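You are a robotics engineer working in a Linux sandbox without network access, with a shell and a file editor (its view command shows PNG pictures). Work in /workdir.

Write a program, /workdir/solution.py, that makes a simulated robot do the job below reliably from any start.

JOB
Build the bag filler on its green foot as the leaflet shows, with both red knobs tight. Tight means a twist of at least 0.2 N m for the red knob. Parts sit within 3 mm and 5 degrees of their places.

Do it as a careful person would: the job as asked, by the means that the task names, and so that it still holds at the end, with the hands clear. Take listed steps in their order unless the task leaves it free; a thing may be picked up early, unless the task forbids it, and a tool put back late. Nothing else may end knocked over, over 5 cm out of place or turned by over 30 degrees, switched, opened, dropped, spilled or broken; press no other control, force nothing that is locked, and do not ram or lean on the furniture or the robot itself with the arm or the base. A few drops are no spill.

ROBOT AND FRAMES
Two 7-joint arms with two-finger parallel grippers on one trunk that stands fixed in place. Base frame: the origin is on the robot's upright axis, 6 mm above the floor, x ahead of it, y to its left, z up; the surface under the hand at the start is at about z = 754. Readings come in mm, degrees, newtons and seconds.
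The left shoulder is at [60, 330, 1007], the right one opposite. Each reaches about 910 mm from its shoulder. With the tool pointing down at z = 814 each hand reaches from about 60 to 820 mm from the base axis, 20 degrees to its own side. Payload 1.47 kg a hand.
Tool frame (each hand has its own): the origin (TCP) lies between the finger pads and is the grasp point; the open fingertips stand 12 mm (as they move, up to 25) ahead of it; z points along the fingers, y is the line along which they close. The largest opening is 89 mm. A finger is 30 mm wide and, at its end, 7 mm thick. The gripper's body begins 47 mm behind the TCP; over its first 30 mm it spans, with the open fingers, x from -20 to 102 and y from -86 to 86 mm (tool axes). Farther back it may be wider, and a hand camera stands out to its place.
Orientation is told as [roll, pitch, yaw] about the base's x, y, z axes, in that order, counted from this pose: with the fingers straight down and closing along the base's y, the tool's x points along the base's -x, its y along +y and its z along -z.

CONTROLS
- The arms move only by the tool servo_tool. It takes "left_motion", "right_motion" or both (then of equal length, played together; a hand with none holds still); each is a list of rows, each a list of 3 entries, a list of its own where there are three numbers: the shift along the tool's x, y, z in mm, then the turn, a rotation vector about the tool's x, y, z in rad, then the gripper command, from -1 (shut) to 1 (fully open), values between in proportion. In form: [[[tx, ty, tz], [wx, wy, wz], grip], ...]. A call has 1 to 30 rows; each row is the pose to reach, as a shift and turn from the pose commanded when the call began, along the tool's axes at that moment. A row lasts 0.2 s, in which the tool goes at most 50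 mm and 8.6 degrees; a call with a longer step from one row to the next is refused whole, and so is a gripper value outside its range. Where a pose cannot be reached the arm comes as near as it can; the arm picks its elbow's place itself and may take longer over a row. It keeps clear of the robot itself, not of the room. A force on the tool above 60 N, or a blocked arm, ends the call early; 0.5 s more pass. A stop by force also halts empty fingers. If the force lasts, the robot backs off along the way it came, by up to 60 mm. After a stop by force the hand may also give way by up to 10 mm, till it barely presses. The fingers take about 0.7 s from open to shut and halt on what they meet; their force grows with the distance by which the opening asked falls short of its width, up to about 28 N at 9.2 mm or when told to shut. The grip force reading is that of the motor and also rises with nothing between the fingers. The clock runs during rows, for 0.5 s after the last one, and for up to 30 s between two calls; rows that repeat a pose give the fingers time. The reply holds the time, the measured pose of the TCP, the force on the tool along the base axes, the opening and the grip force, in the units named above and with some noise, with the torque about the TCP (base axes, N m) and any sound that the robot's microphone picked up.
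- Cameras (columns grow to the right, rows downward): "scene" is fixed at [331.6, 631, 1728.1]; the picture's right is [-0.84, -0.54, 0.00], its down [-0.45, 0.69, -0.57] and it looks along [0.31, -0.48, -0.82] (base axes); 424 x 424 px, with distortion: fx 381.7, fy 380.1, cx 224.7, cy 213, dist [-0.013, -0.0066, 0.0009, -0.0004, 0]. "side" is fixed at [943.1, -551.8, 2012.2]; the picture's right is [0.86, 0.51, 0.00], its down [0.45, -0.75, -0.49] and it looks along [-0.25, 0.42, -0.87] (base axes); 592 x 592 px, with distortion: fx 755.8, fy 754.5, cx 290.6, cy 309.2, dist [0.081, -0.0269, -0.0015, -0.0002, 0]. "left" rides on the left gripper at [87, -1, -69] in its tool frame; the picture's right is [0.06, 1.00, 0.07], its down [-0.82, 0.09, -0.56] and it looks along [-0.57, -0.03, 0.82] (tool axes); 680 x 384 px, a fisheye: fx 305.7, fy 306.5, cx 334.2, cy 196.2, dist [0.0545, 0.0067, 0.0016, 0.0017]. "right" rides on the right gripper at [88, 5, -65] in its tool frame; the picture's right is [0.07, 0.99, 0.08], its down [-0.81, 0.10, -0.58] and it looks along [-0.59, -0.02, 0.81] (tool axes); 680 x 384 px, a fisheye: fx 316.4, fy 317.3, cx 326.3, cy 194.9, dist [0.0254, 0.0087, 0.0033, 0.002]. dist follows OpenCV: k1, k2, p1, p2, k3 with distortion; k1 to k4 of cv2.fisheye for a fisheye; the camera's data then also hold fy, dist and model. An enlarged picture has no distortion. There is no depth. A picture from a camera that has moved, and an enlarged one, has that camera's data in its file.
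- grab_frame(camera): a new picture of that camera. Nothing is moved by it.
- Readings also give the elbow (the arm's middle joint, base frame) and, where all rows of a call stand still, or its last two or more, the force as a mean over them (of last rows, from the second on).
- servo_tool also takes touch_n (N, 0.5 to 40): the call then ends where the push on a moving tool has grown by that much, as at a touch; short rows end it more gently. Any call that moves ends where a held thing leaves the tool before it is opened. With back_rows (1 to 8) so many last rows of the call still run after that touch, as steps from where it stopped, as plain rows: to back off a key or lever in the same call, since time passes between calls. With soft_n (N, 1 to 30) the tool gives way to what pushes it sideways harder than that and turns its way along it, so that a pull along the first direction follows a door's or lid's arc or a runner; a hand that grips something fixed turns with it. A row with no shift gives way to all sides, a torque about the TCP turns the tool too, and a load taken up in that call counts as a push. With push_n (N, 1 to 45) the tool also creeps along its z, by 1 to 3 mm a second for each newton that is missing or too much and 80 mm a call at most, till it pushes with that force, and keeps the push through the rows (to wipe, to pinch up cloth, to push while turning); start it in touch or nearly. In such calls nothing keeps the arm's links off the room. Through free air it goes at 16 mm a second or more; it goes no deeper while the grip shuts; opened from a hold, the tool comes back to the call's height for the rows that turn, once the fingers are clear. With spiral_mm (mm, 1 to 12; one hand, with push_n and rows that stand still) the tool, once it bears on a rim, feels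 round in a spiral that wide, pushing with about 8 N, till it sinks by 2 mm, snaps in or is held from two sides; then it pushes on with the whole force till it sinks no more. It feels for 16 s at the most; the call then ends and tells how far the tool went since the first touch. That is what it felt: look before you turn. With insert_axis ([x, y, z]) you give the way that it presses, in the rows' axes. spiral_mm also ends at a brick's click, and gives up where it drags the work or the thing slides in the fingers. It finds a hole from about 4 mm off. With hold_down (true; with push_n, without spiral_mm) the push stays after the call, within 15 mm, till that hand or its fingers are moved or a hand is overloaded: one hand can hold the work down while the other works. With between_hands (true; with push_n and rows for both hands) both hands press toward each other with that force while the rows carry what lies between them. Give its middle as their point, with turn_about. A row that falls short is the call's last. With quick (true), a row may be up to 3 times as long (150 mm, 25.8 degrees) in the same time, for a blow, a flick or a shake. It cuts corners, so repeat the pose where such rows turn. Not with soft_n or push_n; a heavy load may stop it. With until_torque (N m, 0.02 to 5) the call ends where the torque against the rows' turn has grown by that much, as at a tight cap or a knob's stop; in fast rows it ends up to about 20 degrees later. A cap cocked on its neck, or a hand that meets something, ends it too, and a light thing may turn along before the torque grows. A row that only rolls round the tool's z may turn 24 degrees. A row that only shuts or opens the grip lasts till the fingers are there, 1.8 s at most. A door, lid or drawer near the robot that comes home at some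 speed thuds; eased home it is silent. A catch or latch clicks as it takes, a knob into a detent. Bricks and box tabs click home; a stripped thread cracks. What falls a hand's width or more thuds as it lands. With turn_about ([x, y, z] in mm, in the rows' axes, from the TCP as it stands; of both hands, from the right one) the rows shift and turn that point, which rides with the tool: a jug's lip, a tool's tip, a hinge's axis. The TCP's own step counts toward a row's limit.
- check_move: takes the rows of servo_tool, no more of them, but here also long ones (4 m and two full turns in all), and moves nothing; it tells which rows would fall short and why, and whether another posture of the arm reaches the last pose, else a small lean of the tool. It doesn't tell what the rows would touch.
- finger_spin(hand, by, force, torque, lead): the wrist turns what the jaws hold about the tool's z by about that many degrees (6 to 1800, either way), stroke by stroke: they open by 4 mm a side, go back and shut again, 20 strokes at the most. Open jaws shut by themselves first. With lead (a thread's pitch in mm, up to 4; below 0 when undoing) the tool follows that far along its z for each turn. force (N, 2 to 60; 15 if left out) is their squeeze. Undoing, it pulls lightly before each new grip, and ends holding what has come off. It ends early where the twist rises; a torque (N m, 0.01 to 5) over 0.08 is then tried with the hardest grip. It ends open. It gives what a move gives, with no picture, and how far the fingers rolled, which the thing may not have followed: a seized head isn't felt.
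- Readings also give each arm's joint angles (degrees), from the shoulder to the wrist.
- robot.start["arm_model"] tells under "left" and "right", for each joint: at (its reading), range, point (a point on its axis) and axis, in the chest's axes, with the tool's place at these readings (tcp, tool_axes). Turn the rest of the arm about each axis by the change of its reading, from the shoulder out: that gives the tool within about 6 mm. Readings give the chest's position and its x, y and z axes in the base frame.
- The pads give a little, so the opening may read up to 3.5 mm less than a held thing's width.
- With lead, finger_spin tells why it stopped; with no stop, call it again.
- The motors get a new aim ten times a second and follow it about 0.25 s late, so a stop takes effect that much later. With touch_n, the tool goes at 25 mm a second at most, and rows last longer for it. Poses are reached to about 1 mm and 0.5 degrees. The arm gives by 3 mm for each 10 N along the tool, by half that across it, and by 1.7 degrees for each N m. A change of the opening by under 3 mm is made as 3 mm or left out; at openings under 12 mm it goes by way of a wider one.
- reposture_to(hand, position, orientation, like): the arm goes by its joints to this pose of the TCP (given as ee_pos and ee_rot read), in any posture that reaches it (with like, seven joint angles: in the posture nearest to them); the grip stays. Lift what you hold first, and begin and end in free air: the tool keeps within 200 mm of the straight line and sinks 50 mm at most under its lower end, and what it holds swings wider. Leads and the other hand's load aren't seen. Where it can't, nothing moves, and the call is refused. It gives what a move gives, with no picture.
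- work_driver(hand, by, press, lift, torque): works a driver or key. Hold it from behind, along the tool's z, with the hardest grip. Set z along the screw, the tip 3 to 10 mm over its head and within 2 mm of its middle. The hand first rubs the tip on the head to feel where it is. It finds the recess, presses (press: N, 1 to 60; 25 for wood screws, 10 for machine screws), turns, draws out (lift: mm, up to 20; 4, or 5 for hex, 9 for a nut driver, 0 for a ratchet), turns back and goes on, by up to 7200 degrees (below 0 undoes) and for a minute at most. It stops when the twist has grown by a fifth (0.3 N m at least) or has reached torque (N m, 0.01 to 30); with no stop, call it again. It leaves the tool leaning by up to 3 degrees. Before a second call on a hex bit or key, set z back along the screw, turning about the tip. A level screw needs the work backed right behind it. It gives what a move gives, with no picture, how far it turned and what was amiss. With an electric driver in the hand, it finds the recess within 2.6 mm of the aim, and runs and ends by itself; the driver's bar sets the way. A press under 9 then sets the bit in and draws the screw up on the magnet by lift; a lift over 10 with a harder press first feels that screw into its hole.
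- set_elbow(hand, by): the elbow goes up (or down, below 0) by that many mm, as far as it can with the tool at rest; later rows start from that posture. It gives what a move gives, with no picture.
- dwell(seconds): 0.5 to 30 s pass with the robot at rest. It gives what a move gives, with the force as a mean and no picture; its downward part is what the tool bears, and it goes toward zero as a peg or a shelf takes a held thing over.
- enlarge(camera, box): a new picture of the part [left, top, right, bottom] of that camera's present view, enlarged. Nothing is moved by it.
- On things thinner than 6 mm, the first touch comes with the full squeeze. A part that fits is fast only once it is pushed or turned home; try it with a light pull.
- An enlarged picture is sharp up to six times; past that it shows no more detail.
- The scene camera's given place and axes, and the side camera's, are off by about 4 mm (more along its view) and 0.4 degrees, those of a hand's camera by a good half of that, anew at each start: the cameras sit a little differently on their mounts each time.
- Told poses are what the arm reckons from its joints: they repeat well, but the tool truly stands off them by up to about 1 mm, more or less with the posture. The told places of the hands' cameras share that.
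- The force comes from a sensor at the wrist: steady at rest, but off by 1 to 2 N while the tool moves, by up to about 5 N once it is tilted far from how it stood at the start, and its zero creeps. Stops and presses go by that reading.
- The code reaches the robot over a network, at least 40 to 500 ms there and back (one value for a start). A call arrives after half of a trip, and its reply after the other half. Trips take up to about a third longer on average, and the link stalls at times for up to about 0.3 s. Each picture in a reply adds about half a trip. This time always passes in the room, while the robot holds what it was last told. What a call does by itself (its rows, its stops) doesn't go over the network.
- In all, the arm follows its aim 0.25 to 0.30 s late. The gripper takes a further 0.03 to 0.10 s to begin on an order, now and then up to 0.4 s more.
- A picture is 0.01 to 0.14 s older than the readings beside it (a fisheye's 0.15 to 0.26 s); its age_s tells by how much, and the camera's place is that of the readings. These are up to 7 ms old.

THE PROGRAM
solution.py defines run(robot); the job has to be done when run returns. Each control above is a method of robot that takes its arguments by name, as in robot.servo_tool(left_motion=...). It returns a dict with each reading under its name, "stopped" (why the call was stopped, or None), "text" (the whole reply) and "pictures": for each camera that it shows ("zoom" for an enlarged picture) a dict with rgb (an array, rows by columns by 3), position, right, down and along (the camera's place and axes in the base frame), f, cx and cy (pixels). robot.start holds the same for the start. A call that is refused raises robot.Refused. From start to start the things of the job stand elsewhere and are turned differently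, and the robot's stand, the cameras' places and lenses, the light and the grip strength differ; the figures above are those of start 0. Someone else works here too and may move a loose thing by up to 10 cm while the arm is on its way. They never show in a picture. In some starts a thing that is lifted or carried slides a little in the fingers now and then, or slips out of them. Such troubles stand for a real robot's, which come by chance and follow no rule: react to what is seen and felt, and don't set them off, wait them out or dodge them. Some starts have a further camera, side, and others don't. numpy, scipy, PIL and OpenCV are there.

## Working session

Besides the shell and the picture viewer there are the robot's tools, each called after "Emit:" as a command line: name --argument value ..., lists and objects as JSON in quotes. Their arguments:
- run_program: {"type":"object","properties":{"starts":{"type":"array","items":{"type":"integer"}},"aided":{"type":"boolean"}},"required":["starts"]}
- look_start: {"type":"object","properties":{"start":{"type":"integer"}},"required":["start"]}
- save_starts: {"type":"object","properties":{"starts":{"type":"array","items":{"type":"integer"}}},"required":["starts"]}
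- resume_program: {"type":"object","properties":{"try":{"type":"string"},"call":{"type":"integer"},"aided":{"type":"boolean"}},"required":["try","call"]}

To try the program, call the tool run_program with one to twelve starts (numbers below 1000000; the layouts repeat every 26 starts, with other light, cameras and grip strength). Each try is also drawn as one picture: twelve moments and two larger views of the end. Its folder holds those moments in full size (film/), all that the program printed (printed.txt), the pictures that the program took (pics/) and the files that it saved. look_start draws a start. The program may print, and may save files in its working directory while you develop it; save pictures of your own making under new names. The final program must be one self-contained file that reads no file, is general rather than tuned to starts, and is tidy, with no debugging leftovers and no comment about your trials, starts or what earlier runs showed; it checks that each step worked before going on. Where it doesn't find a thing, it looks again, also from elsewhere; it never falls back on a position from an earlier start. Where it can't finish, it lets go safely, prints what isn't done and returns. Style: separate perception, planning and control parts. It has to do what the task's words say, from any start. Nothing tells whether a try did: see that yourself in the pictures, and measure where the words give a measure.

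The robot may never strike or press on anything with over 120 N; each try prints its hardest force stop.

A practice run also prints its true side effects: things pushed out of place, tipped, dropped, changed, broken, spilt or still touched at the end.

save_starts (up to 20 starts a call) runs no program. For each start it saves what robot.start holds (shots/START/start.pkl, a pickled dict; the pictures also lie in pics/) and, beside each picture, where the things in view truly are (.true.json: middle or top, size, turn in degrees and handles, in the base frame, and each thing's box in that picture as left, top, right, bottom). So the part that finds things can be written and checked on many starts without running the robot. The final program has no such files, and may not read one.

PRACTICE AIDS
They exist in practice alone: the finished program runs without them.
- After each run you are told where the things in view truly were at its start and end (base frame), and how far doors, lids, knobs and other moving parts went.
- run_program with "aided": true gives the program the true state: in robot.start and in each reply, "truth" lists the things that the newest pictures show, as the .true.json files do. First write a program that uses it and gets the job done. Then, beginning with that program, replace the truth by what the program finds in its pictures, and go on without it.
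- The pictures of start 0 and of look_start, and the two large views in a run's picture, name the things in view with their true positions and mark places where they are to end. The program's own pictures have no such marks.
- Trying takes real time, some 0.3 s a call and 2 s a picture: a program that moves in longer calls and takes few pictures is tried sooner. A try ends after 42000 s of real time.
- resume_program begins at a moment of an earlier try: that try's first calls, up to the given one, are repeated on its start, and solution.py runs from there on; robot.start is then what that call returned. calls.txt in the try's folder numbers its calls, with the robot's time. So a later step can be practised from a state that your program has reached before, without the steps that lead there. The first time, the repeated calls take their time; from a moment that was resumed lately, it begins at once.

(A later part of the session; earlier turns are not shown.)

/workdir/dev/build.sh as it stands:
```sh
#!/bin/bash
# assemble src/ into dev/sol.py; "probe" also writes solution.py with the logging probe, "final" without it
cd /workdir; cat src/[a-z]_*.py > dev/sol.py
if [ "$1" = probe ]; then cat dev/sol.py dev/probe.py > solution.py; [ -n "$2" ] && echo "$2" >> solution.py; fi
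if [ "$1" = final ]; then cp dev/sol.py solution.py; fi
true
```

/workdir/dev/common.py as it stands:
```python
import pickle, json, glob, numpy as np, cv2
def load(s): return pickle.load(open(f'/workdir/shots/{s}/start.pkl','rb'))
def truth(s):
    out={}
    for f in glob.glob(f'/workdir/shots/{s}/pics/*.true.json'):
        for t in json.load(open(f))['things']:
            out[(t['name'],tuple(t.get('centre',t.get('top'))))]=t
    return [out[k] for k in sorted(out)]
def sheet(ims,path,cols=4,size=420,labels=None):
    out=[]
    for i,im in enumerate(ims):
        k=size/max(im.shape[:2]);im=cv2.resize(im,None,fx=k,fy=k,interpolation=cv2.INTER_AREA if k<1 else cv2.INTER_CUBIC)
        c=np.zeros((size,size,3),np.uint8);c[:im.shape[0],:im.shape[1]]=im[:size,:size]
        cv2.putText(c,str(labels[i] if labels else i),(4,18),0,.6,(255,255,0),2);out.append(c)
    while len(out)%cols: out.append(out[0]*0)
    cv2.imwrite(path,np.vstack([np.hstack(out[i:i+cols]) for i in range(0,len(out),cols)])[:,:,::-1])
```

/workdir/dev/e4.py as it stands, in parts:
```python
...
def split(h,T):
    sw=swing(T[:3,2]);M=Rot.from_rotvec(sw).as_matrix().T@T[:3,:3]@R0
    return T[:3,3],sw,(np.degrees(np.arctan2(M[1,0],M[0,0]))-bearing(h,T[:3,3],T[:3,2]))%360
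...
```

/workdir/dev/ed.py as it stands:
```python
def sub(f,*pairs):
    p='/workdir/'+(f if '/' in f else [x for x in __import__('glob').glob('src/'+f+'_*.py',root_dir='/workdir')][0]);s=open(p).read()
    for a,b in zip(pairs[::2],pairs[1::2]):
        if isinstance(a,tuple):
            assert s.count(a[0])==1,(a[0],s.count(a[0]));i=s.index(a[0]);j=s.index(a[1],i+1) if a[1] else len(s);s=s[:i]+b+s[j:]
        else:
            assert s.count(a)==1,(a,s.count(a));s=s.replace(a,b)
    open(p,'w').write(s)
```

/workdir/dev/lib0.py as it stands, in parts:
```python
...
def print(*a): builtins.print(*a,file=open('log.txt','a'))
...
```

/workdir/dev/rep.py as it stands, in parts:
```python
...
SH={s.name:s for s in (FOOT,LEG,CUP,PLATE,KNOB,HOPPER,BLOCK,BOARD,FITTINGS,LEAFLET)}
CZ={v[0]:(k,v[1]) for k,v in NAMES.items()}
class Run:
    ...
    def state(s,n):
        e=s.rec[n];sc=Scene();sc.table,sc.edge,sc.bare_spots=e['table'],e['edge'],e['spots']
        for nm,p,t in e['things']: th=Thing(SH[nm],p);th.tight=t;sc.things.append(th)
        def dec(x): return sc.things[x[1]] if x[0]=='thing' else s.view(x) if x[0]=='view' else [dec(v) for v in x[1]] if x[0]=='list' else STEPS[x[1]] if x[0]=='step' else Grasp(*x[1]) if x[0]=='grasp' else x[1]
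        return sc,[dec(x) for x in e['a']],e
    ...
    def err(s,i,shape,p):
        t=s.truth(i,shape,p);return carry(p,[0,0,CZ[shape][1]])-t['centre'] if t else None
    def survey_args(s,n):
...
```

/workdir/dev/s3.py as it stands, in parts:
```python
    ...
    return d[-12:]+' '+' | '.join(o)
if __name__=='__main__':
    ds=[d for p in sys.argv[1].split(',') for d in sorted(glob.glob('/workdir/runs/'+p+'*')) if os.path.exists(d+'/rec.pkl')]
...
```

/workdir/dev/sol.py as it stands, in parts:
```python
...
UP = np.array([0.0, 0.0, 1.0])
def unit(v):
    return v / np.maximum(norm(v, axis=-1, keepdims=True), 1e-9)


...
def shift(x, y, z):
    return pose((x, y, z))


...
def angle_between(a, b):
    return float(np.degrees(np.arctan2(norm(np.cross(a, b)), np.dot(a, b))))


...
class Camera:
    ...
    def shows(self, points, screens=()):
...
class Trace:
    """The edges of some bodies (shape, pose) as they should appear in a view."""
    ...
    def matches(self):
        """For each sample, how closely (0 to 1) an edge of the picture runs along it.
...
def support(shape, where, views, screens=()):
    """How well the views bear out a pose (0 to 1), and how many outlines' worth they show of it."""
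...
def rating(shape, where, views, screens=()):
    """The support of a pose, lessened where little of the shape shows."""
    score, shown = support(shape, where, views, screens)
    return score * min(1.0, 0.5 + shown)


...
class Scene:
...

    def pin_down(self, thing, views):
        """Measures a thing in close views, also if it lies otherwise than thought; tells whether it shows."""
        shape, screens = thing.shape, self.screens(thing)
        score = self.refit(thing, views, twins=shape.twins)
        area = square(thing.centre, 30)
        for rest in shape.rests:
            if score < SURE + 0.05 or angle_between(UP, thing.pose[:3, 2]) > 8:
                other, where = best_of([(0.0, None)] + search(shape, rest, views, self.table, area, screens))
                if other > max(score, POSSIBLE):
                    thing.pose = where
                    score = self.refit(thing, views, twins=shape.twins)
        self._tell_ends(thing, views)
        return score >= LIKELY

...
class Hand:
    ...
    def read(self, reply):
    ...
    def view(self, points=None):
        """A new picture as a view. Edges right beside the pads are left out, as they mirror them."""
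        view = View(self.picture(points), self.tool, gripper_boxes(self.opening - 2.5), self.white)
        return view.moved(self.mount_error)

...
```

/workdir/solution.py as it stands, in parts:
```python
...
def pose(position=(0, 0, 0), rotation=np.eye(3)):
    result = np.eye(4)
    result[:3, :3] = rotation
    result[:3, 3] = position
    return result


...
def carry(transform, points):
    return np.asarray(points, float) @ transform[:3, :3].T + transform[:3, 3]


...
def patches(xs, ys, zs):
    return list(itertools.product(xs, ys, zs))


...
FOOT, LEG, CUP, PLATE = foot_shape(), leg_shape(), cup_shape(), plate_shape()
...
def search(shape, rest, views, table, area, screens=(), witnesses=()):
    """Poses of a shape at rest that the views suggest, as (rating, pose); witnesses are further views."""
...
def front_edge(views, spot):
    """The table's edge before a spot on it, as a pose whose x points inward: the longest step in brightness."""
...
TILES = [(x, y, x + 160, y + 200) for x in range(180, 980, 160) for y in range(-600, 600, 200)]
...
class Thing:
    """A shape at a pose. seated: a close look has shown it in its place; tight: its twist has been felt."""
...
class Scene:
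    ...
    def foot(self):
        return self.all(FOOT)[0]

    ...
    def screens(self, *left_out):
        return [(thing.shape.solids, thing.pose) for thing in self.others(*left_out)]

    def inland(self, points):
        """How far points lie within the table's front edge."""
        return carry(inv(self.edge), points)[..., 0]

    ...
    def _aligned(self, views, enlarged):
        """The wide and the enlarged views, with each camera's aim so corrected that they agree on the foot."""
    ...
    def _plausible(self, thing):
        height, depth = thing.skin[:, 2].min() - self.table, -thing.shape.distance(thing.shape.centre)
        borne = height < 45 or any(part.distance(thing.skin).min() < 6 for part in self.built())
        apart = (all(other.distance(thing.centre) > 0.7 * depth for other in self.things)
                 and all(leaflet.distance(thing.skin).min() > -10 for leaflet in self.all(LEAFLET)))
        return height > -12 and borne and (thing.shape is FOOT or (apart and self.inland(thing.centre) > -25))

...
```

Emit:
run_program --starts '[5213,5214,5215,5216,5217,5218]'

```text
start 5213: the program ran to its end; ended at 1363 s after 518 calls; force stops 0; side effects: none; picture: runs/033_start5213/film.png
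truly, at the start (base frame, mm): green filler foot middle [557.0, 5.0, 771.0], turned -29.0 degrees; square leg middle [556.0, 259.0, 830.0], turned 77.0 degrees; square leg middle [541.0, 191.0, 830.0], turned 77.0 degrees; white bag cup middle [664.0, -298.0, 810.0], turned 90.0 degrees; green bridge plate middle [473.0, -261.0, 776.0], turned 103.0 degrees; orange hopper middle [587.0, -177.0, 812.0], turned -89.0 degrees; red knob middle [491.0, 253.0, 783.0], turned 12.0 degrees; red knob middle [499.0, 208.0, 783.0], turned -94.0 degrees; hopper board middle [555.0, -234.0, 776.0], turned -77.0 degrees; leg block middle [524.0, 230.0, 763.0], turned -103.0 degrees; bag filler leaflet middle [720.0, 455.0, 886.0], turned -90.0 degrees
truly, at the end (base frame, mm): green filler foot middle [536.0, 17.0, 771.0], turned -29.0 degrees; square leg middle [605.0, -23.0, 836.0], turned 59.0 degrees; square leg middle [466.0, 56.0, 836.0], turned 59.0 degrees; white bag cup middle [536.0, 17.0, 814.0], turned 106.0 degrees; green bridge plate middle [535.0, 17.0, 895.0], turned 151.0 degrees; orange hopper middle [534.0, 17.0, 913.0], turned -70.0 degrees; red knob middle [466.0, 56.0, 910.0], turned 129.0 degrees; red knob middle [605.0, -23.0, 910.0], turned -52.0 degrees; white counting dish middle [344.0, -630.0, 769.0], turned -141.0 degrees; kitchen scale tare button middle [475.0, -637.0, 772.0], slid to -0.0 (shut 0.0, open 2.0); kitchen scale middle [575.0, -616.0, 762.0], turned -110.0 degrees
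truly, parts that move: carton flap turns from 0 (shut) to 80 (open) degrees: -0.1 at the start, -0.1 to -0.1 on the way, -0.1 at the end; kitchen scale tare button slides from 0 (shut) to 2 (open) mm: -0 at the start, -0 to -0 on the way, -0 at the end
Trouble: the cup is not where it was seen
Trouble: the cup is not where it was seen
Trouble: the cup has moved
Trouble: the cup is not where it was seen
Trouble: the cup is not where it was seen
The bag filler is built and both knobs are tight.

start 5214: the program ran to its end; ended at 871 s after 300 calls; force stops 0; side effects: none; picture: runs/033_start5214/film.png
truly, at the start (base frame, mm): green filler foot middle [607.0, -51.0, 788.0], turned -8.0 degrees; square leg middle [543.0, 210.0, 847.0], turned 129.0 degrees; square leg middle [585.0, 154.0, 847.0], turned -138.0 degrees; white bag cup middle [627.0, -354.0, 827.0], turned 18.0 degrees; green bridge plate middle [503.0, -241.0, 793.0], turned -109.0 degrees; orange hopper middle [697.0, -252.0, 818.0], turned -69.0 degrees; red knob middle [511.0, 163.0, 800.0], turned -61.0 degrees; red knob middle [529.0, 120.0, 800.0], turned -121.0 degrees; leg block middle [544.0, 167.0, 780.0], turned -53.0 degrees; hopper board middle [569.0, -264.0, 793.0], turned -109.0 degrees
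truly, at the end (base frame, mm): green filler foot middle [515.0, -22.0, 788.0], turned -16.0 degrees; square leg middle [438.0, -1.0, 853.0], turned 73.0 degrees; square leg middle [592.0, -44.0, 853.0], turned 163.0 degrees; white bag cup middle [515.0, -22.0, 831.0], turned 46.0 degrees; green bridge plate middle [514.0, -22.0, 912.0], turned 165.0 degrees; orange hopper middle [515.0, -22.0, 930.0], turned -52.0 degrees; red knob middle [438.0, -1.0, 927.0], turned 91.0 degrees; red knob middle [592.0, -44.0, 927.0], turned -16.0 degrees; white counting dish middle [340.0, -692.0, 786.0], turned -136.0 degrees; kitchen scale tare button middle [455.0, -668.0, 789.0], slid to -0.0 (shut 0.0, open 2.0); kitchen scale middle [548.0, -626.0, 779.0], turned -98.0 degrees
truly, parts that move: carton flap turns from 0 (shut) to 80 (open) degrees: -0.1 at the start, -0.1 to -0.1 on the way, -0.1 at the end; kitchen scale tare button slides from 0 (shut) to 2 (open) mm: -0 at the start, -0 to -0 on the way, -0 at the end
The bag filler is built and both knobs are tight.

start 5215: the program ran to its end; ended at 1145 s after 399 calls; force stops 0; side effects: none; picture: runs/033_start5215/film.png
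truly, at the start (base frame, mm): green filler foot middle [662.0, 52.0, 783.0], turned -22.0 degrees; square leg middle [597.0, 274.0, 841.0], turned 6.0 degrees; square leg middle [602.0, 204.0, 841.0], turned -87.0 degrees; white bag cup middle [776.0, -245.0, 822.0], turned -69.0 degrees; green bridge plate middle [704.0, -209.0, 787.0], turned -115.0 degrees; orange hopper middle [866.0, -141.0, 821.0], turned 180.0 degrees; red knob middle [550.0, 251.0, 795.0], turned 5.0 degrees; red knob middle [549.0, 188.0, 795.0], turned -49.0 degrees; white counting dish middle [595.0, -691.0, 780.0], turned -70.0 degrees; kitchen scale tare button middle [719.0, -598.0, 783.0], slid to -0.0 (shut 0.0, open 2.0); leg block middle [574.0, 237.0, 774.0], turned -86.0 degrees; bag filler leaflet middle [709.0, 509.0, 897.0], turned -75.0 degrees; kitchen scale middle [819.0, -618.0, 773.0], turned -134.0 degrees
truly, at the end (base frame, mm): green filler foot middle [574.0, 65.0, 783.0], turned -6.0 degrees; square leg middle [495.0, 74.0, 847.0], turned -8.0 degrees; square leg middle [654.0, 56.0, 847.0], turned -98.0 degrees; white bag cup middle [574.0, 65.0, 826.0], turned -90.0 degrees; green bridge plate middle [575.0, 64.0, 906.0], turned 174.0 degrees; orange hopper middle [574.0, 63.0, 925.0], turned 162.0 degrees; red knob middle [495.0, 74.0, 922.0], turned 90.0 degrees; red knob middle [654.0, 56.0, 922.0], turned 19.0 degrees; amber tab packet middle [449.0, 742.0, 774.0], turned 114.0 degrees; clear tab packet middle [475.0, 776.0, 797.0], turned -75.0 degrees; bag filler leaflet middle [709.0, 509.0, 897.0], turned -75.0 degrees; clear five-packet tub middle [497.0, 764.0, 779.0], turned -66.0 degrees; clear tab packet middle [499.0, 765.0, 774.0], turned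 -66.0 degrees
truly, parts that move: kitchen scale tare button slides from 0 (shut) to 2 (open) mm: -0 at the start, -0 to -0 on the way, -0 at the end; carton flap turns from 0 (shut) to 80 (open) degrees: -0.1 at the start, -0.1 to -0.1 on the way, -0.1 at the end; right goods cupboard door turns from 0 (shut) to 100 (open) degrees: 0 at the start, 0 to 0 on the way, 0 at the end
Trouble: the plate slipped out of the fingers
Trouble: the hopper slipped out of the fingers
The bag filler is built and both knobs are tight.

start 5216: the program ran to its end; ended at 1282 s after 423 calls; force stops 0; side effects: none; picture: runs/033_start5216/film.png
truly, at the start (base frame, mm): green filler foot middle [563.0, -135.0, 774.0], turned 173.0 degrees; square leg middle [596.0, 43.0, 832.0], turned 39.0 degrees; square leg middle [541.0, 0.0, 832.0], turned 33.0 degrees; white bag cup middle [657.0, -449.0, 813.0], turned -73.0 degrees; green bridge plate middle [537.0, -354.0, 778.0], turned 50.0 degrees; orange hopper middle [708.0, -261.0, 787.0], turned -51.0 degrees; red knob middle [546.0, 89.0, 786.0], turned 178.0 degrees; red knob middle [510.0, 32.0, 786.0], turned 161.0 degrees; leg block middle [553.0, 41.0, 765.0], turned -141.0 degrees; hopper board middle [609.0, -397.0, 778.0], turned -115.0 degrees
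truly, at the end (base frame, mm): green filler foot middle [411.0, -147.0, 774.0], turned 162.0 degrees; square leg middle [487.0, -171.0, 838.0], turned -19.0 degrees; square leg middle [335.0, -123.0, 838.0], turned -19.0 degrees; white bag cup middle [411.0, -147.0, 817.0], turned -31.0 degrees; green bridge plate middle [412.0, -147.0, 897.0], turned -17.0 degrees; orange hopper middle [412.0, -147.0, 916.0], turned 17.0 degrees; red knob middle [487.0, -171.0, 913.0], turned -86.0 degrees; red knob middle [335.0, -123.0, 913.0], turned -51.0 degrees; kitchen scale tare button middle [448.0, -695.0, 774.0], slid to -0.0 (shut 0.0, open 2.0); white counting dish middle [309.0, -734.0, 771.0], turned -126.0 degrees; hopper board middle [609.0, -397.0, 778.0], turned -115.0 degrees; kitchen scale middle [545.0, -727.0, 764.0], turned -141.0 degrees
truly, parts that move: carton flap turns from 0 (shut) to 80 (open) degrees: -0.1 at the start, -0.1 to -0.1 on the way, -0.1 at the end; kitchen scale tare button slides from 0 (shut) to 2 (open) mm: -0 at the start, -0 to -0 on the way, -0 at the end; right goods cupboard door turns from 0 (shut) to 100 (open) degrees: 0 at the start, 0 to 0 on the way, 0 at the end
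Trouble: the foot has moved
Trouble: the foot did not slide freely
Trouble: the plate slipped out of the fingers
The bag filler is built and both knobs are tight.

start 5217: the program ran to its end; ended at 1131 s after 431 calls; force stops 0; side effects: none; picture: runs/033_start5217/film.png
truly, at the start (base frame, mm): green filler foot middle [678.0, 7.0, 782.0], turned 22.0 degrees; square leg middle [655.0, 178.0, 840.0], turned 75.0 degrees; square leg middle [637.0, 110.0, 840.0], turned 79.0 degrees; white bag cup middle [701.0, -367.0, 821.0], turned 172.0 degrees; green bridge plate middle [635.0, -197.0, 785.0], turned -64.0 degrees; orange hopper middle [762.0, -285.0, 820.0], turned -22.0 degrees; red knob middle [589.0, 192.0, 794.0], turned 38.0 degrees; red knob middle [598.0, 108.0, 794.0], turned -1.0 degrees; leg block middle [622.0, 150.0, 774.0], turned -105.0 degrees
truly, at the end (base frame, mm): green filler foot middle [524.0, -24.0, 782.0], turned 12.0 degrees; square leg middle [445.0, -40.0, 846.0], turned 101.0 degrees; square leg middle [602.0, -8.0, 846.0], turned 10.0 degrees; white bag cup middle [524.0, -24.0, 825.0], turned -133.0 degrees; green bridge plate middle [524.0, -25.0, 906.0], turned 12.0 degrees; orange hopper middle [525.0, -25.0, 924.0], turned 16.0 degrees; red knob middle [445.0, -40.0, 921.0], turned 97.0 degrees; red knob middle [602.0, -8.0, 921.0], turned 96.0 degrees; white counting dish middle [392.0, -702.0, 780.0], turned -137.0 degrees; kitchen scale tare button middle [539.0, -692.0, 783.0], slid to -0.0 (shut 0.0, open 2.0)
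truly, parts that move: kitchen scale tare button slides from 0 (shut) to 2 (open) mm: -0 at the start, -0 to -0 on the way, -0 at the end; carton flap turns from 0 (shut) to 80 (open) degrees: -0.1 at the start, -0.1 to -0.1 on the way, -0.1 at the end
Trouble: the hopper slipped out of the fingers
Trouble: the hopper does not go in
Trouble: there is no place to lay the hopper down
The bag filler is built and both knobs are tight.

start 5218: the program ran to its end; ended at 1009 s after 379 calls; force stops 0; side effects: none; picture: runs/033_start5218/film.png
truly, at the start (base frame, mm): green filler foot middle [682.0, -1.0, 772.0], turned -2.0 degrees; square leg middle [692.0, 229.0, 830.0], turned -29.0 degrees; square leg middle [661.0, 166.0, 830.0], turned 64.0 degrees; white bag cup middle [640.0, -326.0, 811.0], turned 67.0 degrees; green bridge plate middle [553.0, -238.0, 776.0], turned -86.0 degrees; orange hopper middle [763.0, -243.0, 802.0], turned -118.0 degrees; red knob middle [631.0, 252.0, 784.0], turned -61.0 degrees; red knob middle [599.0, 177.0, 784.0], turned -64.0 degrees; leg block middle [654.0, 209.0, 763.0], turned -116.0 degrees; hopper board middle [638.0, -251.0, 776.0], turned -104.0 degrees
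truly, at the end (base frame, mm): green filler foot middle [560.0, 33.0, 772.0], turned -15.0 degrees; square leg middle [638.0, 12.0, 836.0], turned -17.0 degrees; square leg middle [483.0, 54.0, 836.0], turned 73.0 degrees; white bag cup middle [561.0, 33.0, 815.0], turned 95.0 degrees; green bridge plate middle [561.0, 32.0, 895.0], turned -15.0 degrees; orange hopper middle [560.0, 32.0, 914.0], turned -88.0 degrees; red knob middle [483.0, 54.0, 911.0], turned 93.0 degrees; red knob middle [638.0, 12.0, 911.0], turned 91.0 degrees; white counting dish middle [378.0, -604.0, 769.0], turned -105.0 degrees
truly, parts that move: carton flap turns from 0 (shut) to 80 (open) degrees: -0.1 at the start, -0.1 to -0.1 on the way, -0.1 at the end; kitchen scale tare button slides from 0 (shut) to 2 (open) mm: -0 at the start, -0 to -0 on the way, -0 at the end
Trouble: the foot did not slide freely
Trouble: the foot did not slide freely
The bag filler is built and both knobs are tight.
```

View /workdir/runs/033_start5213/film.png

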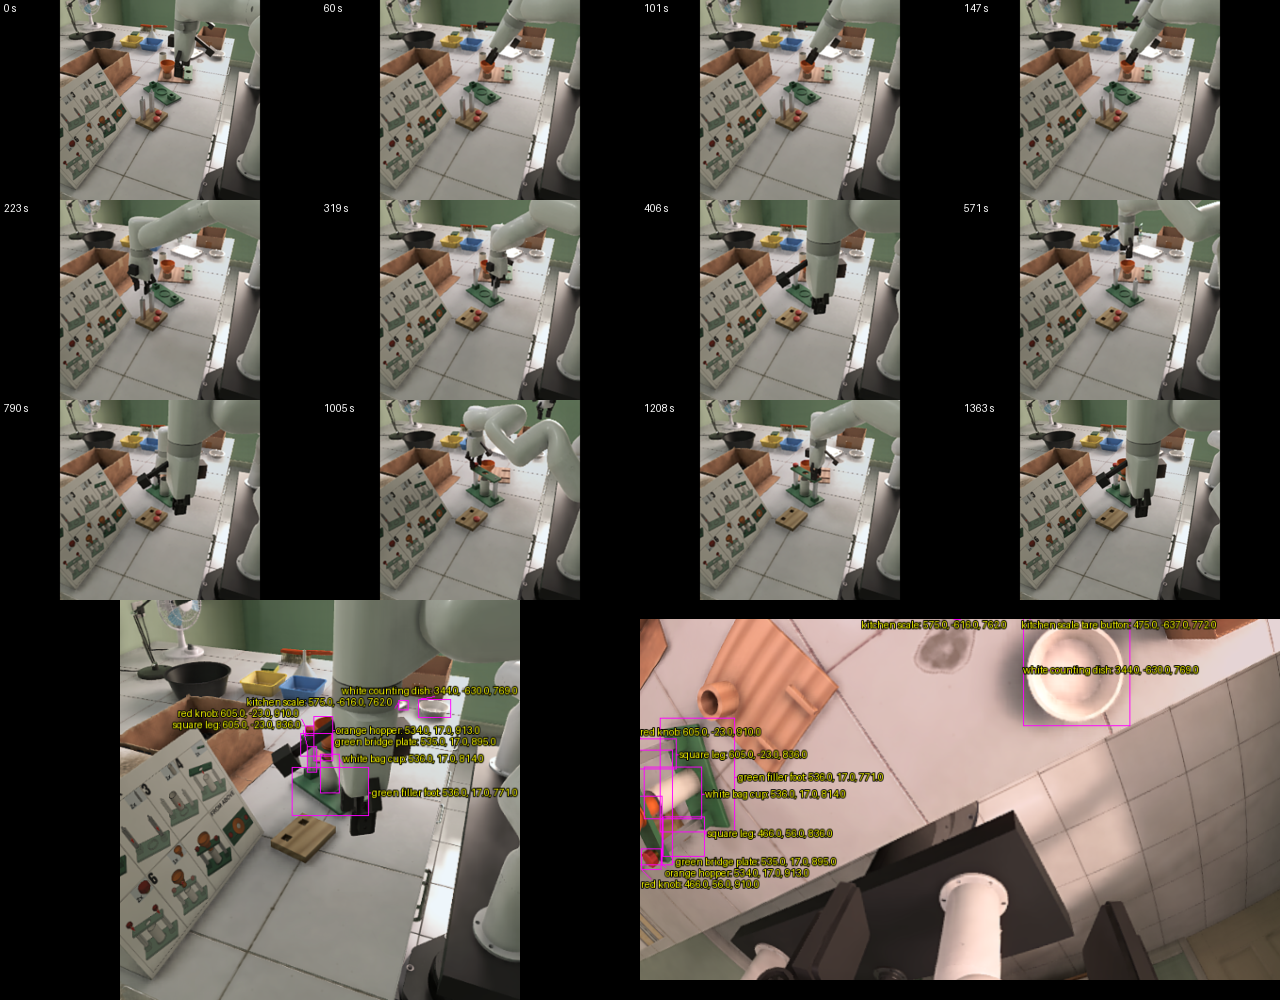

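```bash
cd /workdir/dev && python - <<'E'
import glob,os,json,cv2,numpy as np
from common import sheet
d='/workdir/runs/033_start5213/pics/'
fs=sorted(glob.glob(d+'*.png'),key=lambda f:int(os.path.basename(f).split('_')[0]))
nm=[os.path.basename(f)[:-4] for f in fs]
idx=[i for i in range(12,len(fs)) if 'zoom' not in nm[i] and 'zoom' in nm[i-1]]
print([nm[i] for i in idx])
sel=[j for i in idx for j in (i-2,i-1)]
print(list(json.load(open(fs[sel[0]][:-4]+'.json')).keys()))
sheet([cv2.imread(fs[j])[:,:,::-1].copy() for j in sel],'z.jpg',4,380,[nm[j] for j in sel])
E
```

```text
['201_left', '234_left', '277_left', '304_left', '342_left']
['position', 'right', 'down', 'along', 'f', 'cx', 'cy', 'age_s']
```

View /workdir/dev/z.jpg

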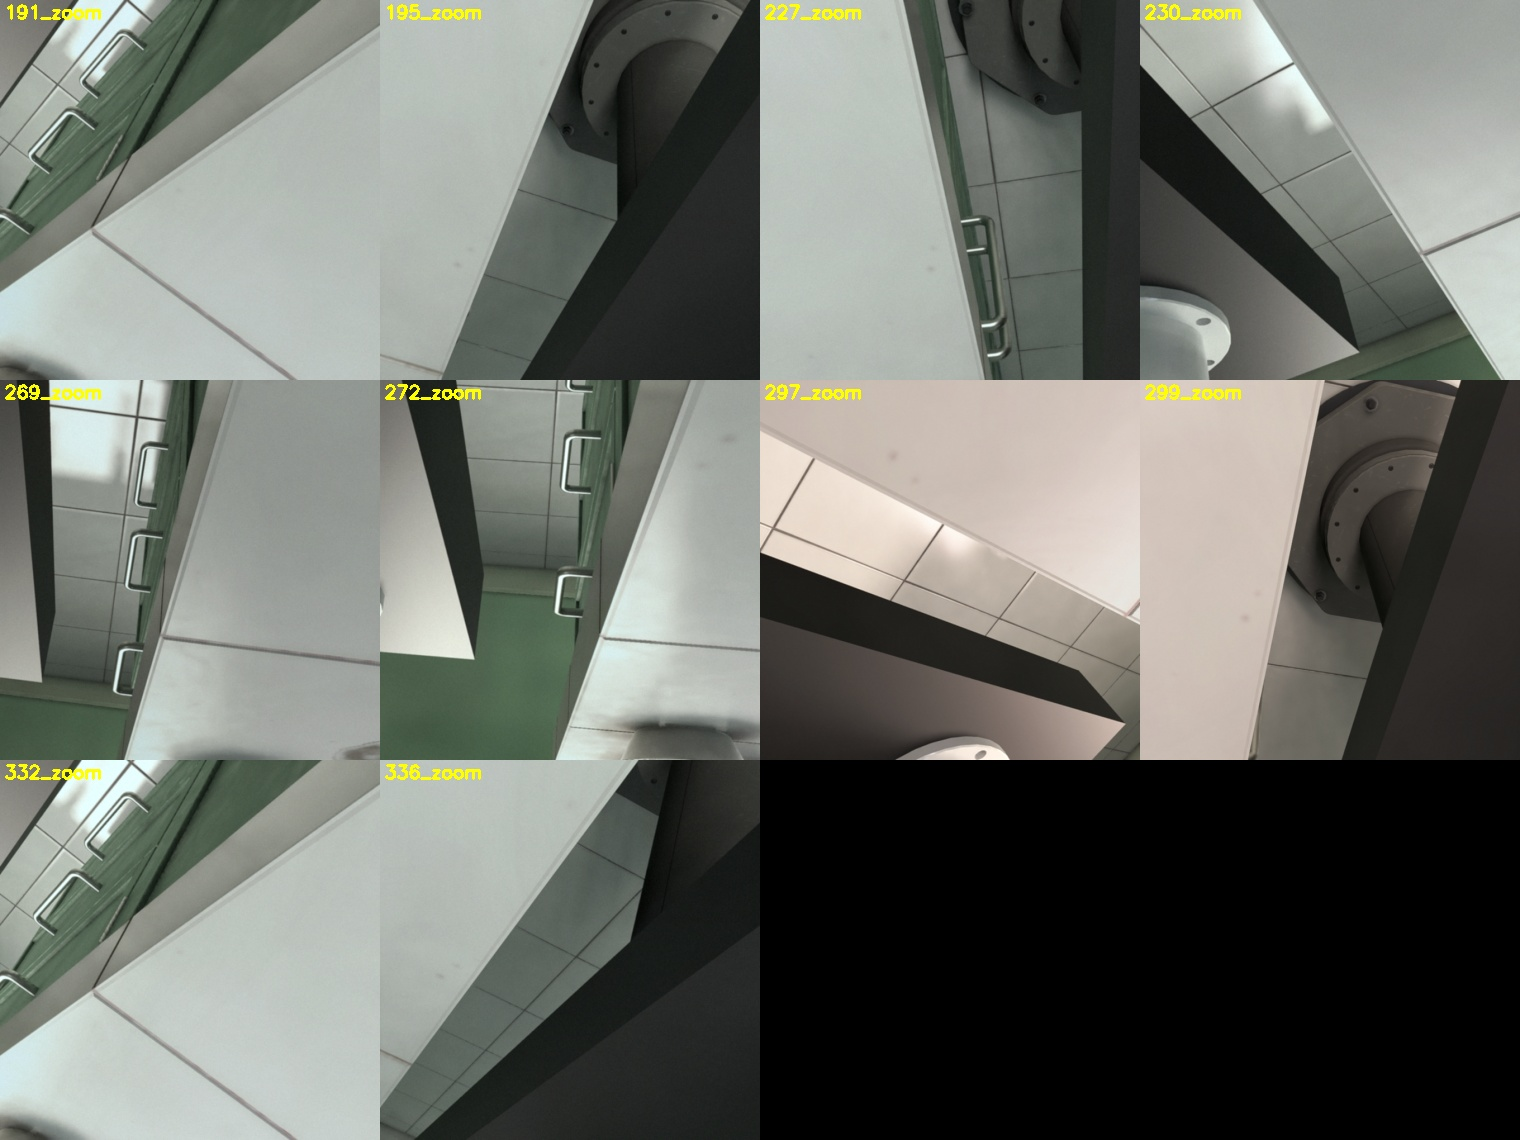

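```bash
cd /workdir && dev/build.sh probe "
Builder.advance=lambda self: True
Builder.stand_clear=lambda self: None
_seek0=Scene._seek
def _seek1(self,shape,known,views,enlarged):
    if shape is LEG: [enlarged(t) for t in TILES]
    return _seek0(self,shape,known,views,enlarged)
Scene._seek=_seek1"
```

```text
(no output)
```

Emit:
run_program --starts '[5213,5205,5214,5209]' --aided true

```text
start 5213: the program ran to its end; ended at 94 s after 84 calls; force stops 0; side effects: none; picture: runs/034_start5213/film.png
truly, at the start (base frame, mm): green filler foot middle [557.0, 5.0, 771.0], turned -29.0 degrees; square leg middle [556.0, 259.0, 830.0], turned 77.0 degrees; square leg middle [541.0, 191.0, 830.0], turned 77.0 degrees; white bag cup middle [664.0, -298.0, 810.0], turned 90.0 degrees; green bridge plate middle [473.0, -261.0, 776.0], turned 103.0 degrees; orange hopper middle [587.0, -177.0, 812.0], turned -89.0 degrees; red knob middle [491.0, 253.0, 783.0], turned 12.0 degrees; red knob middle [499.0, 208.0, 783.0], turned -94.0 degrees; hopper board middle [555.0, -234.0, 776.0], turned -77.0 degrees; leg block middle [524.0, 230.0, 763.0], turned -103.0 degrees; bag filler leaflet middle [720.0, 455.0, 886.0], turned -90.0 degrees
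truly, at the end (base frame, mm): green filler foot middle [557.0, 5.0, 771.0], turned -29.0 degrees; square leg middle [556.0, 259.0, 830.0], turned 77.0 degrees; square leg middle [541.0, 191.0, 830.0], turned 77.0 degrees; white bag cup middle [664.0, -298.0, 810.0], turned 90.0 degrees; green bridge plate middle [473.0, -261.0, 776.0], turned 103.0 degrees; orange hopper middle [587.0, -177.0, 812.0], turned -89.0 degrees; red knob middle [491.0, 253.0, 783.0], turned 12.0 degrees; red knob middle [499.0, 208.0, 783.0], turned -94.0 degrees; leg block middle [524.0, 230.0, 763.0], turned -103.0 degrees; hopper board middle [555.0, -234.0, 776.0], turned -77.0 degrees; bag filler leaflet middle [720.0, 455.0, 886.0], turned -90.0 degrees
truly, parts that move: carton flap turns from 0 (shut) to 80 (open) degrees: -0.1 at the start, -0.1 to -0.1 on the way, -0.1 at the end
The bag filler is built and both knobs are tight.

start 5205: the program ran to its end; ended at 91 s after 84 calls; force stops 0; side effects: none; picture: runs/034_start5205/film.png
truly, at the start (base frame, mm): green filler foot middle [558.0, -157.0, 769.0], turned -6.0 degrees; square leg middle [534.0, 97.0, 827.0], turned -57.0 degrees; square leg middle [568.0, 35.0, 827.0], turned -57.0 degrees; white bag cup middle [669.0, -434.0, 808.0], turned 2.0 degrees; green bridge plate middle [549.0, -365.0, 771.0], turned 150.0 degrees; orange hopper middle [651.0, -314.0, 810.0], turned 75.0 degrees; red knob middle [486.0, 59.0, 781.0], turned -85.0 degrees; red knob middle [530.0, -11.0, 781.0], turned 27.0 degrees; hopper board middle [613.0, -368.0, 773.0], turned -82.0 degrees; leg block middle [530.0, 54.0, 760.0], turned -61.0 degrees
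truly, at the end (base frame, mm): green filler foot middle [558.0, -157.0, 769.0], turned -6.0 degrees; square leg middle [534.0, 97.0, 827.0], turned -57.0 degrees; square leg middle [568.0, 35.0, 827.0], turned -57.0 degrees; white bag cup middle [669.0, -434.0, 808.0], turned 2.0 degrees; green bridge plate middle [549.0, -365.0, 771.0], turned 150.0 degrees; orange hopper middle [651.0, -314.0, 810.0], turned 75.0 degrees; red knob middle [486.0, 59.0, 781.0], turned -85.0 degrees; red knob middle [530.0, -11.0, 781.0], turned 27.0 degrees; leg block middle [530.0, 54.0, 760.0], turned -61.0 degrees; bag filler leaflet middle [725.0, 324.0, 883.0], turned -90.0 degrees; hopper board middle [613.0, -368.0, 773.0], turned -82.0 degrees
truly, parts that move: carton flap turns from 0 (shut) to 80 (open) degrees: -0.1 at the start, -0.1 to -0.1 on the way, -0.1 at the end
The bag filler is built and both knobs are tight.

start 5214: the program ran to its end; ended at 87 s after 84 calls; force stops 0; side effects: none; picture: runs/034_start5214/film.png
truly, at the start (base frame, mm): green filler foot middle [607.0, -51.0, 788.0], turned -8.0 degrees; square leg middle [543.0, 210.0, 847.0], turned 129.0 degrees; square leg middle [585.0, 154.0, 847.0], turned -138.0 degrees; white bag cup middle [627.0, -354.0, 827.0], turned 18.0 degrees; green bridge plate middle [503.0, -241.0, 793.0], turned -109.0 degrees; orange hopper middle [697.0, -252.0, 818.0], turned -69.0 degrees; red knob middle [511.0, 163.0, 800.0], turned -61.0 degrees; red knob middle [529.0, 120.0, 800.0], turned -121.0 degrees; leg block middle [544.0, 167.0, 780.0], turned -53.0 degrees; hopper board middle [569.0, -264.0, 793.0], turned -109.0 degrees
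truly, at the end (base frame, mm): green filler foot middle [607.0, -51.0, 788.0], turned -8.0 degrees; square leg middle [543.0, 210.0, 847.0], turned 129.0 degrees; square leg middle [585.0, 154.0, 847.0], turned -138.0 degrees; white bag cup middle [627.0, -354.0, 827.0], turned 18.0 degrees; green bridge plate middle [503.0, -241.0, 793.0], turned -109.0 degrees; orange hopper middle [697.0, -252.0, 818.0], turned -69.0 degrees; red knob middle [511.0, 163.0, 800.0], turned -61.0 degrees; red knob middle [529.0, 120.0, 800.0], turned -121.0 degrees; leg block middle [544.0, 167.0, 780.0], turned -53.0 degrees; hopper board middle [569.0, -264.0, 793.0], turned -109.0 degrees; bag filler leaflet middle [766.0, 414.0, 903.0], turned -93.0 degrees
truly, parts that move: carton flap turns from 0 (shut) to 80 (open) degrees: -0.1 at the start, -0.1 to -0.1 on the way, -0.1 at the end
The bag filler is built and both knobs are tight.

start 5209: the program ran to its end; ended at 91 s after 84 calls; force stops 0; side effects: none; picture: runs/034_start5209/film.png
truly, at the start (base frame, mm): green filler foot middle [663.0, 85.0, 772.0], turned -15.0 degrees; square leg middle [533.0, 289.0, 828.0], turned -66.0 degrees; square leg middle [556.0, 223.0, 828.0], turned -157.0 degrees; white bag cup middle [625.0, -248.0, 809.0], turned -45.0 degrees; green bridge plate middle [532.0, -172.0, 775.0], turned -124.0 degrees; orange hopper middle [661.0, -133.0, 811.0], turned 71.0 degrees; red knob middle [498.0, 251.0, 782.0], turned -161.0 degrees; red knob middle [507.0, 186.0, 782.0], turned -26.0 degrees; leg block middle [521.0, 248.0, 762.0], turned -71.0 degrees; hopper board middle [612.0, -177.0, 775.0], turned -95.0 degrees
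truly, at the end (base frame, mm): green filler foot middle [663.0, 85.0, 772.0], turned -15.0 degrees; square leg middle [533.0, 289.0, 828.0], turned -66.0 degrees; square leg middle [556.0, 223.0, 828.0], turned -157.0 degrees; white bag cup middle [625.0, -248.0, 809.0], turned -45.0 degrees; green bridge plate middle [532.0, -172.0, 775.0], turned -124.0 degrees; orange hopper middle [661.0, -133.0, 811.0], turned 71.0 degrees; red knob middle [498.0, 251.0, 782.0], turned -161.0 degrees; red knob middle [507.0, 186.0, 782.0], turned -26.0 degrees; leg block middle [521.0, 248.0, 762.0], turned -71.0 degrees; hopper board middle [612.0, -177.0, 775.0], turned -95.0 degrees; white counting dish middle [419.0, -528.0, 768.0], turned -71.0 degrees
truly, parts that move: carton flap turns from 0 (shut) to 80 (open) degrees: -0.2 at the start, -0.2 to -0.2 on the way, -0.2 at the end
The bag filler is built and both knobs are tight.
```

```bash
cd /workdir && cp dev/final_v2.py solution.py && cd dev && cat > s4.py <<'E'
# all candidates of pale parts in full surveys
from rep import *
from multiprocessing import Pool
def one(a):
    d,n=a;R=Run(d);sc,V,enl=R.survey_args(n);e=R.rec[n]
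    sc.things=[Thing(SH[nm],p) for nm,p,_ in e['after']]
    V,enl=sc._aligned(V,enl)
    if sc.edge is None: sc.table,sc.edge=sc.foot.pose[2,3],front_edge(V,sc.foot.pose[:3,3])
    T=[t for i in range(V[0].id,V[-1].id+1) for t in R.meta[i]['truth']];out=[]
    keep=sc.things
    for shape in (LEG,CUP):
        sc.things=[t for t in keep if t.shape not in (shape,CUP)]
        for rest in shape.rests:
            for tile in TILES:
                if sc.inland(patches(tile[::2],tile[1::2],(sc.table,))).max()<=10: continue
                Z=enl(tile)
                for s,p in search(shape,rest,Z,sc.table,tile,sc.screens(),V):
                    if s<0.3 or not sc._plausible(Thing(shape,p)): continue
                    c=carry(p,[0,0,CZ[shape][1]]);er=min([norm(c-t['centre']) for t in T+R.meta[Z[0].id]['truth']+R.meta[Z[1].id]['truth'] if t['name']==CZ[shape][0]]+[999])
                    out.append((shape.name,s,p,er,float(sc.inland(c)),[(v.id,v.camera) for v in Z+V]))
    pickle.dump((out,[(t.shape.name,t.pose) for t in keep],sc.table,sc.edge),open(f'cand_{d}_{n}.pkl','wb'));return d
if __name__=='__main__':
    for o in Pool(2).imap(one,[(a.split(':')[0],int(a.split(':')[1])) for a in sys.argv[1:]]): print(o,flush=True)
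E
timeout 570 python s4.py 034_start5213:0 032_start5207:0 034_start5205:0 034_start5214:0 034_start5209:0 025_start150:0
```

```text
034_start5213
032_start5207
```

```bash
cd /workdir/dev && pkill -f s4.py; ls cand_*; cat > s5.py <<'E'
from rep import *
import sol
def parts(shape,p,views,screens):
    a=np.zeros((2,2))
    for v in views:
        t=Trace(v,[(shape,p)],screens)
        if len(t.points)>5:
            m=t.matches();cross=abs(unit(t.gradient)@p[:3,2])>0.3
            for k,s in enumerate((~cross,cross)): a[k]+=m[s].sum()/t.whole,s.sum()/t.whole
    return a[:,0]/np.maximum(a[:,1],1e-6),a[1,1]/a[:,1].sum()
if __name__=='__main__':
  for f in sorted(glob.glob('cand_*.pkl')):
    if len(sys.argv)>1 and not any(a in f for a in sys.argv[1:]): continue
    out,keep,table,edge=pickle.load(open(f,'rb'));R=Run(f[5:f.rindex('_')]);print(f)
    for nm in('leg','cup'):
        sh=SH[nm];scr=[(SH[n].solids,p) for n,p in keep if n not in(nm,'cup')];seen=[];k=0
        for _,s,p,er,inl,vs in sorted([o for o in out if o[0]==nm],key=lambda o:-o[1]):
            c=carry(p,sh.centre)
            if any(norm(c-q)<45 for q in seen): continue
            seen.append(c);k+=er>10
            if er>10 and k>3: continue
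            V=[]
            for i,C in vs: v=R.view(i);v.camera=C;V.append(v)
            pr,share=parts(sh,p,V,scr)
            print(' ',nm,'TRUE ' if er<10 else 'false','%.2f'%s,c.round().astype(int),'tilt %.0f inl %.0f'%(angle_between(UP,p[:3,2]),inl),'flank,end',pr,'shown %.1f'%support(sh,p,V,scr)[1])
E
timeout 500 python s5.py; (nohup python s4.py 034_start5205:0 034_start5214:0 034_start5209:0 025_start150:0 > s4.out 2>&1 &)
```

```text
cand_032_start5207_0.pkl
cand_034_start5213_0.pkl
cand_032_start5207_0.pkl
  leg false 0.37 [221  38 785] tilt 80 inl 81 flank,end [0.52 0.14] shown 1.4
  leg false 0.34 [190 204 852] tilt 1 inl 65 flank,end [0.36 0.  ] shown 0.8
  leg false 0.33 [953 158 786] tilt 76 inl 821 flank,end [0.42 0.13] shown 1.3
  cup false 0.46 [184 343 798] tilt 88 inl 71 flank,end [0.74 0.08] shown 1.5
  cup false 0.31 [498 256 791] tilt 90 inl 377 flank,end [0.38 0.17] shown 5.5
  cup false 0.31 [439 199 791] tilt 91 inl 313 flank,end [0.39 0.17] shown 4.8
cand_034_start5213_0.pkl
  leg TRUE  0.68 [541 190 829] tilt 0 inl 306 flank,end [0.7  0.53] shown 4.8
  leg false 0.66 [241  49 778] tilt 102 inl 5 flank,end [0.72 0.37] shown 3.2
  leg false 0.63 [243 254 783] tilt 107 inl 7 flank,end [0.74 0.22] shown 2.6
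  leg TRUE  0.62 [556 259 828] tilt 1 inl 321 flank,end [0.62 0.66] shown 4.9
  leg false 0.61 [ 238 -201  771] tilt 103 inl 3 flank,end [0.67 0.33] shown 2.4
  cup false 0.70 [222 -12 780] tilt 89 inl -13 flank,end [0.95 0.1 ] shown 2.5
  cup false 0.70 [ 229 -202  789] tilt 84 inl -6 flank,end [0.98 0.1 ] shown 2.2
  cup false 0.67 [216 237 771] tilt 91 inl -19 flank,end [0.94 0.06] shown 2.5
  cup TRUE  0.63 [ 663 -299  810] tilt 0 inl 428 flank,end [0.65 0.59] shown 5.9
```

```bash
cd /workdir/dev; cat s4.out; python - <<'E'
s=open('rep.py').read()
if '[-len(s.meta):]' not in s:
    s=s.replace("key=lambda f:int(os.path.basename(f).split('_')[0]))\n","key=lambda f:int(os.path.basename(f).split('_')[0]))[-len(s.meta):]\n");open('rep.py','w').write(s)
E
ls ../runs/032_start5207/pics/*.png | wc -l; python -c "
from rep import *
R=Run('032');print(len(R.meta),len(R.files),R.files[0])"
cat > s6.py <<'E'
from rep import *
def slid(sh,p,V,scr): return np.array([support(sh,p@shift(0,0,w*sh.radius),V,scr)[0] for w in (-2,2)])
def false():
  for f in sorted(glob.glob('cand_*.pkl')):
    if '032' in f: continue
    out,keep,table,edge=pickle.load(open(f,'rb'));R=Run(f[5:f.rindex('_')]);print(f);cache={}
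    for nm in('leg','cup'):
        sh=SH[nm];scr=[(SH[n].solids,p) for n,p in keep if n not in(nm,'cup')];res=[]
        for _,s,p,er,inl,vs in [o for o in out if o[0]==nm and o[1]>0.36]:
            V=[]
            for i,C in vs:
                if i not in cache: cache[i]=R.view(i);cache[i].camera=C
                V.append(cache[i])
            q=slid(sh,p,V,scr) if abs(p[2,2])<0.5 else np.zeros(2)
            res.append((s-0.7*max(0,q.mean()-0.15),s,q,er,inl,angle_between(UP,p[:3,2])))
        F=sorted([r for r in res if r[3]>45],key=lambda r:-r[0]);print(' ',nm,'true %.2f'%max([r[0] for r in res if r[3]<10]+[0]),'false before %.2f'%max([r[1] for r in F]+[0]),'after',['%.2f/%.2f %s inl %.0f t%.0f'%(r[0],r[1],r[2],r[4],r[5]) for r in F[:3]])
def true():
    res=[]
    for d in sorted(glob.glob('/workdir/runs/0[23]*/rec.pkl')):
        try: R=Run(d.split('/')[-2])
        except Exception: continue
        for n,e in enumerate(R.rec):
            if e['f']!='pin_down': continue
            nm,p,_=e['after'][e['a'][0][1]]
            if nm not in('leg','cup') or abs(p[2,2])>0.5: continue
            try: sc,a,e=R.state(n)
            except Exception: continue
            er=R.err(a[1][-1].id,SH[nm],p)
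            if er is None or norm(er)>20: continue
            scr=sc.screens(a[0]);res.append((nm,rating(SH[nm],p,a[1],scr),*slid(SH[nm],p,a[1],scr)))
    for nm in('leg','cup'):
        A=np.array([r[1:] for r in res if r[0]==nm]);print(nm,len(A),'rating',np.percentile(A[:,0],[0,10,50]),'slid mean',np.percentile(A[:,1:].mean(1),[50,90,100]),'min',np.percentile(A[:,1:].min(1),[50,90,100]))
globals()[sys.argv[1]]()
E
timeout 280 python s6.py true; timeout 280 python s6.py false
```

```text
124
123 123 /workdir/runs/032_start5207/pics/234_left.png
leg 22 rating [0.71 0.73 0.81] slid mean [0.07 0.12 0.19] min [0.04 0.07 0.13]
cup 18 rating [0.63 0.64 0.81] slid mean [0.04 0.08 0.11] min [0.02 0.08 0.09]
cand_034_start5213_0.pkl
  leg true 0.68 false before 0.66 after ['0.46/0.47 [0.09 0.25] inl 335 t89', '0.46/0.47 [0.09 0.25] inl 335 t89', '0.45/0.46 [0.09 0.24] inl 394 t90']
  cup true 0.63 false before 0.70 after ['0.53/0.53 [0.06 0.09] inl 720 t91', '0.44/0.44 [0. 0.] inl 625 t179', '0.43/0.43 [0.22 0.08] inl 731 t85']
```

```bash
cd /workdir/dev && python - <<'E'
from ed import sub
sub('c',
'''    """The support of a pose, lessened where little of the shape shows."""
    score, shown = support(shape, where, views, screens)
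''','''    """The support of a pose, lessened where little of the shape shows.

    A lying leg or cup rates lower if its outline runs on past its ends, as seams and the table's edge do.
    """
    score, shown = support(shape, where, views, screens)
    if shape in (LEG, CUP) and abs(where[2, 2]) < 0.5:
        onward = [support(shape, where @ shift(0, 0, way * shape.radius), views, screens)[0] for way in (-2, 2)]
        score -= np.clip(np.mean(onward) - 0.15, 0, score)
''')
E
./build.sh; sed -i 's/s-0.7\*max(0,q.mean/s-max(0,q.mean/; s/F\[:3\]/F[:2]/' s6.py; for i in $(seq 56); do pgrep -f s4.py >/dev/null || break; sleep 10; done; cat s4.out
```

```text
034_start5205
034_start5214
034_start5209
025_start150
```

```bash
cd /workdir/dev && for i in $(seq 48); do [ $(wc -l < s4.out) -ge 4 ] && break; sleep 10; done; cat s4.out; timeout 90 python s6.py false
```

```text
034_start5205
034_start5214
034_start5209
025_start150
cand_025_start150_0.pkl
  leg true 0.71 false before 0.72 after ['0.72/0.72 [0. 0.] inl 584 t3', '0.48/0.48 [0. 0.] inl 1 t10']
  cup true 0.60 false before 0.50 after ['0.48/0.48 [0. 0.] inl -19 t172', '0.42/0.45 [0.31 0.04] inl 58 t90']
cand_034_start5205_0.pkl
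  leg true 0.69 false before 0.64 after ['0.47/0.47 [0.03 0.17] inl 366 t81', '0.46/0.46 [0. 0.] inl 746 t3']
  cup true 0.65 false before 0.76 after ['0.48/0.49 [0.1  0.21] inl 370 t90', '0.44/0.46 [0.24 0.1 ] inl 299 t88']
cand_034_start5209_0.pkl
  leg true 0.67 false before 0.60 after ['0.48/0.53 [0.   0.41] inl 318 t96', '0.43/0.43 [0. 0.] inl 377 t9']
  cup true 0.64 false before 0.63 after ['0.56/0.58 [0.24 0.1 ] inl 228 t91', '0.49/0.56 [0.13 0.31] inl 233 t90']
cand_034_start5213_0.pkl
  leg true 0.68 false before 0.66 after ['0.46/0.47 [0.09 0.25] inl 335 t89', '0.45/0.47 [0.09 0.25] inl 335 t89']
  cup true 0.63 false before 0.70 after ['0.53/0.53 [0.06 0.09] inl 720 t91', '0.44/0.44 [0. 0.] inl 625 t179']
cand_034_start5214_0.pkl
  leg true 0.77 false before 0.63 after ['0.48/0.61 [0.21 0.34] inl 510 t90', '0.47/0.47 [0. 0.] inl 591 t6']
  cup true 0.66 false before 0.62 after ['0.49/0.50 [0.22 0.1 ] inl 356 t89', '0.43/0.43 [0.   0.08] inl -11 t90']
```

```bash
cd /workdir/dev && python - <<'E'
from rep import *
out,keep,table,edge=pickle.load(open('cand_025_start150_0.pkl','rb'));R=Run('025_start150')
o=max([o for o in out if o[0]=='leg' and o[3]>45],key=lambda o:o[1]);print(carry(o[2],LEG.centre))
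print({tuple(t['centre']) for i in range(30) for t in R.meta[i]['truth'] if t['name']=='square leg'})
E
cd /workdir && dev/build.sh final && cp solution.py dev/final_v3.py && md5sum solution.py && awk 'length>120{print FILENAME": "FNR}' solution.py; diff dev/final_v2.py solution.py
```

```text
[957.51  11.18 849.69]
{(595.0, 376.0, 838.0), (631.0, 315.0, 838.0)}
502113f0e4f0da68e36a756a96024676  solution.py
727c727,730
<     """The support of a pose, lessened where little of the shape shows."""
---
>     """The support of a pose, lessened where little of the shape shows.
> 
>     A lying leg or cup rates lower if its outline runs on past its ends, as seams and the table's edge do.
>     """
728a732,734
>     if shape in (LEG, CUP) and abs(where[2, 2]) < 0.5:
>         onward = [support(shape, where @ shift(0, 0, way * shape.radius), views, screens)[0] for way in (-2, 2)]
>         score -= np.clip(np.mean(onward) - 0.15, 0, score)
```

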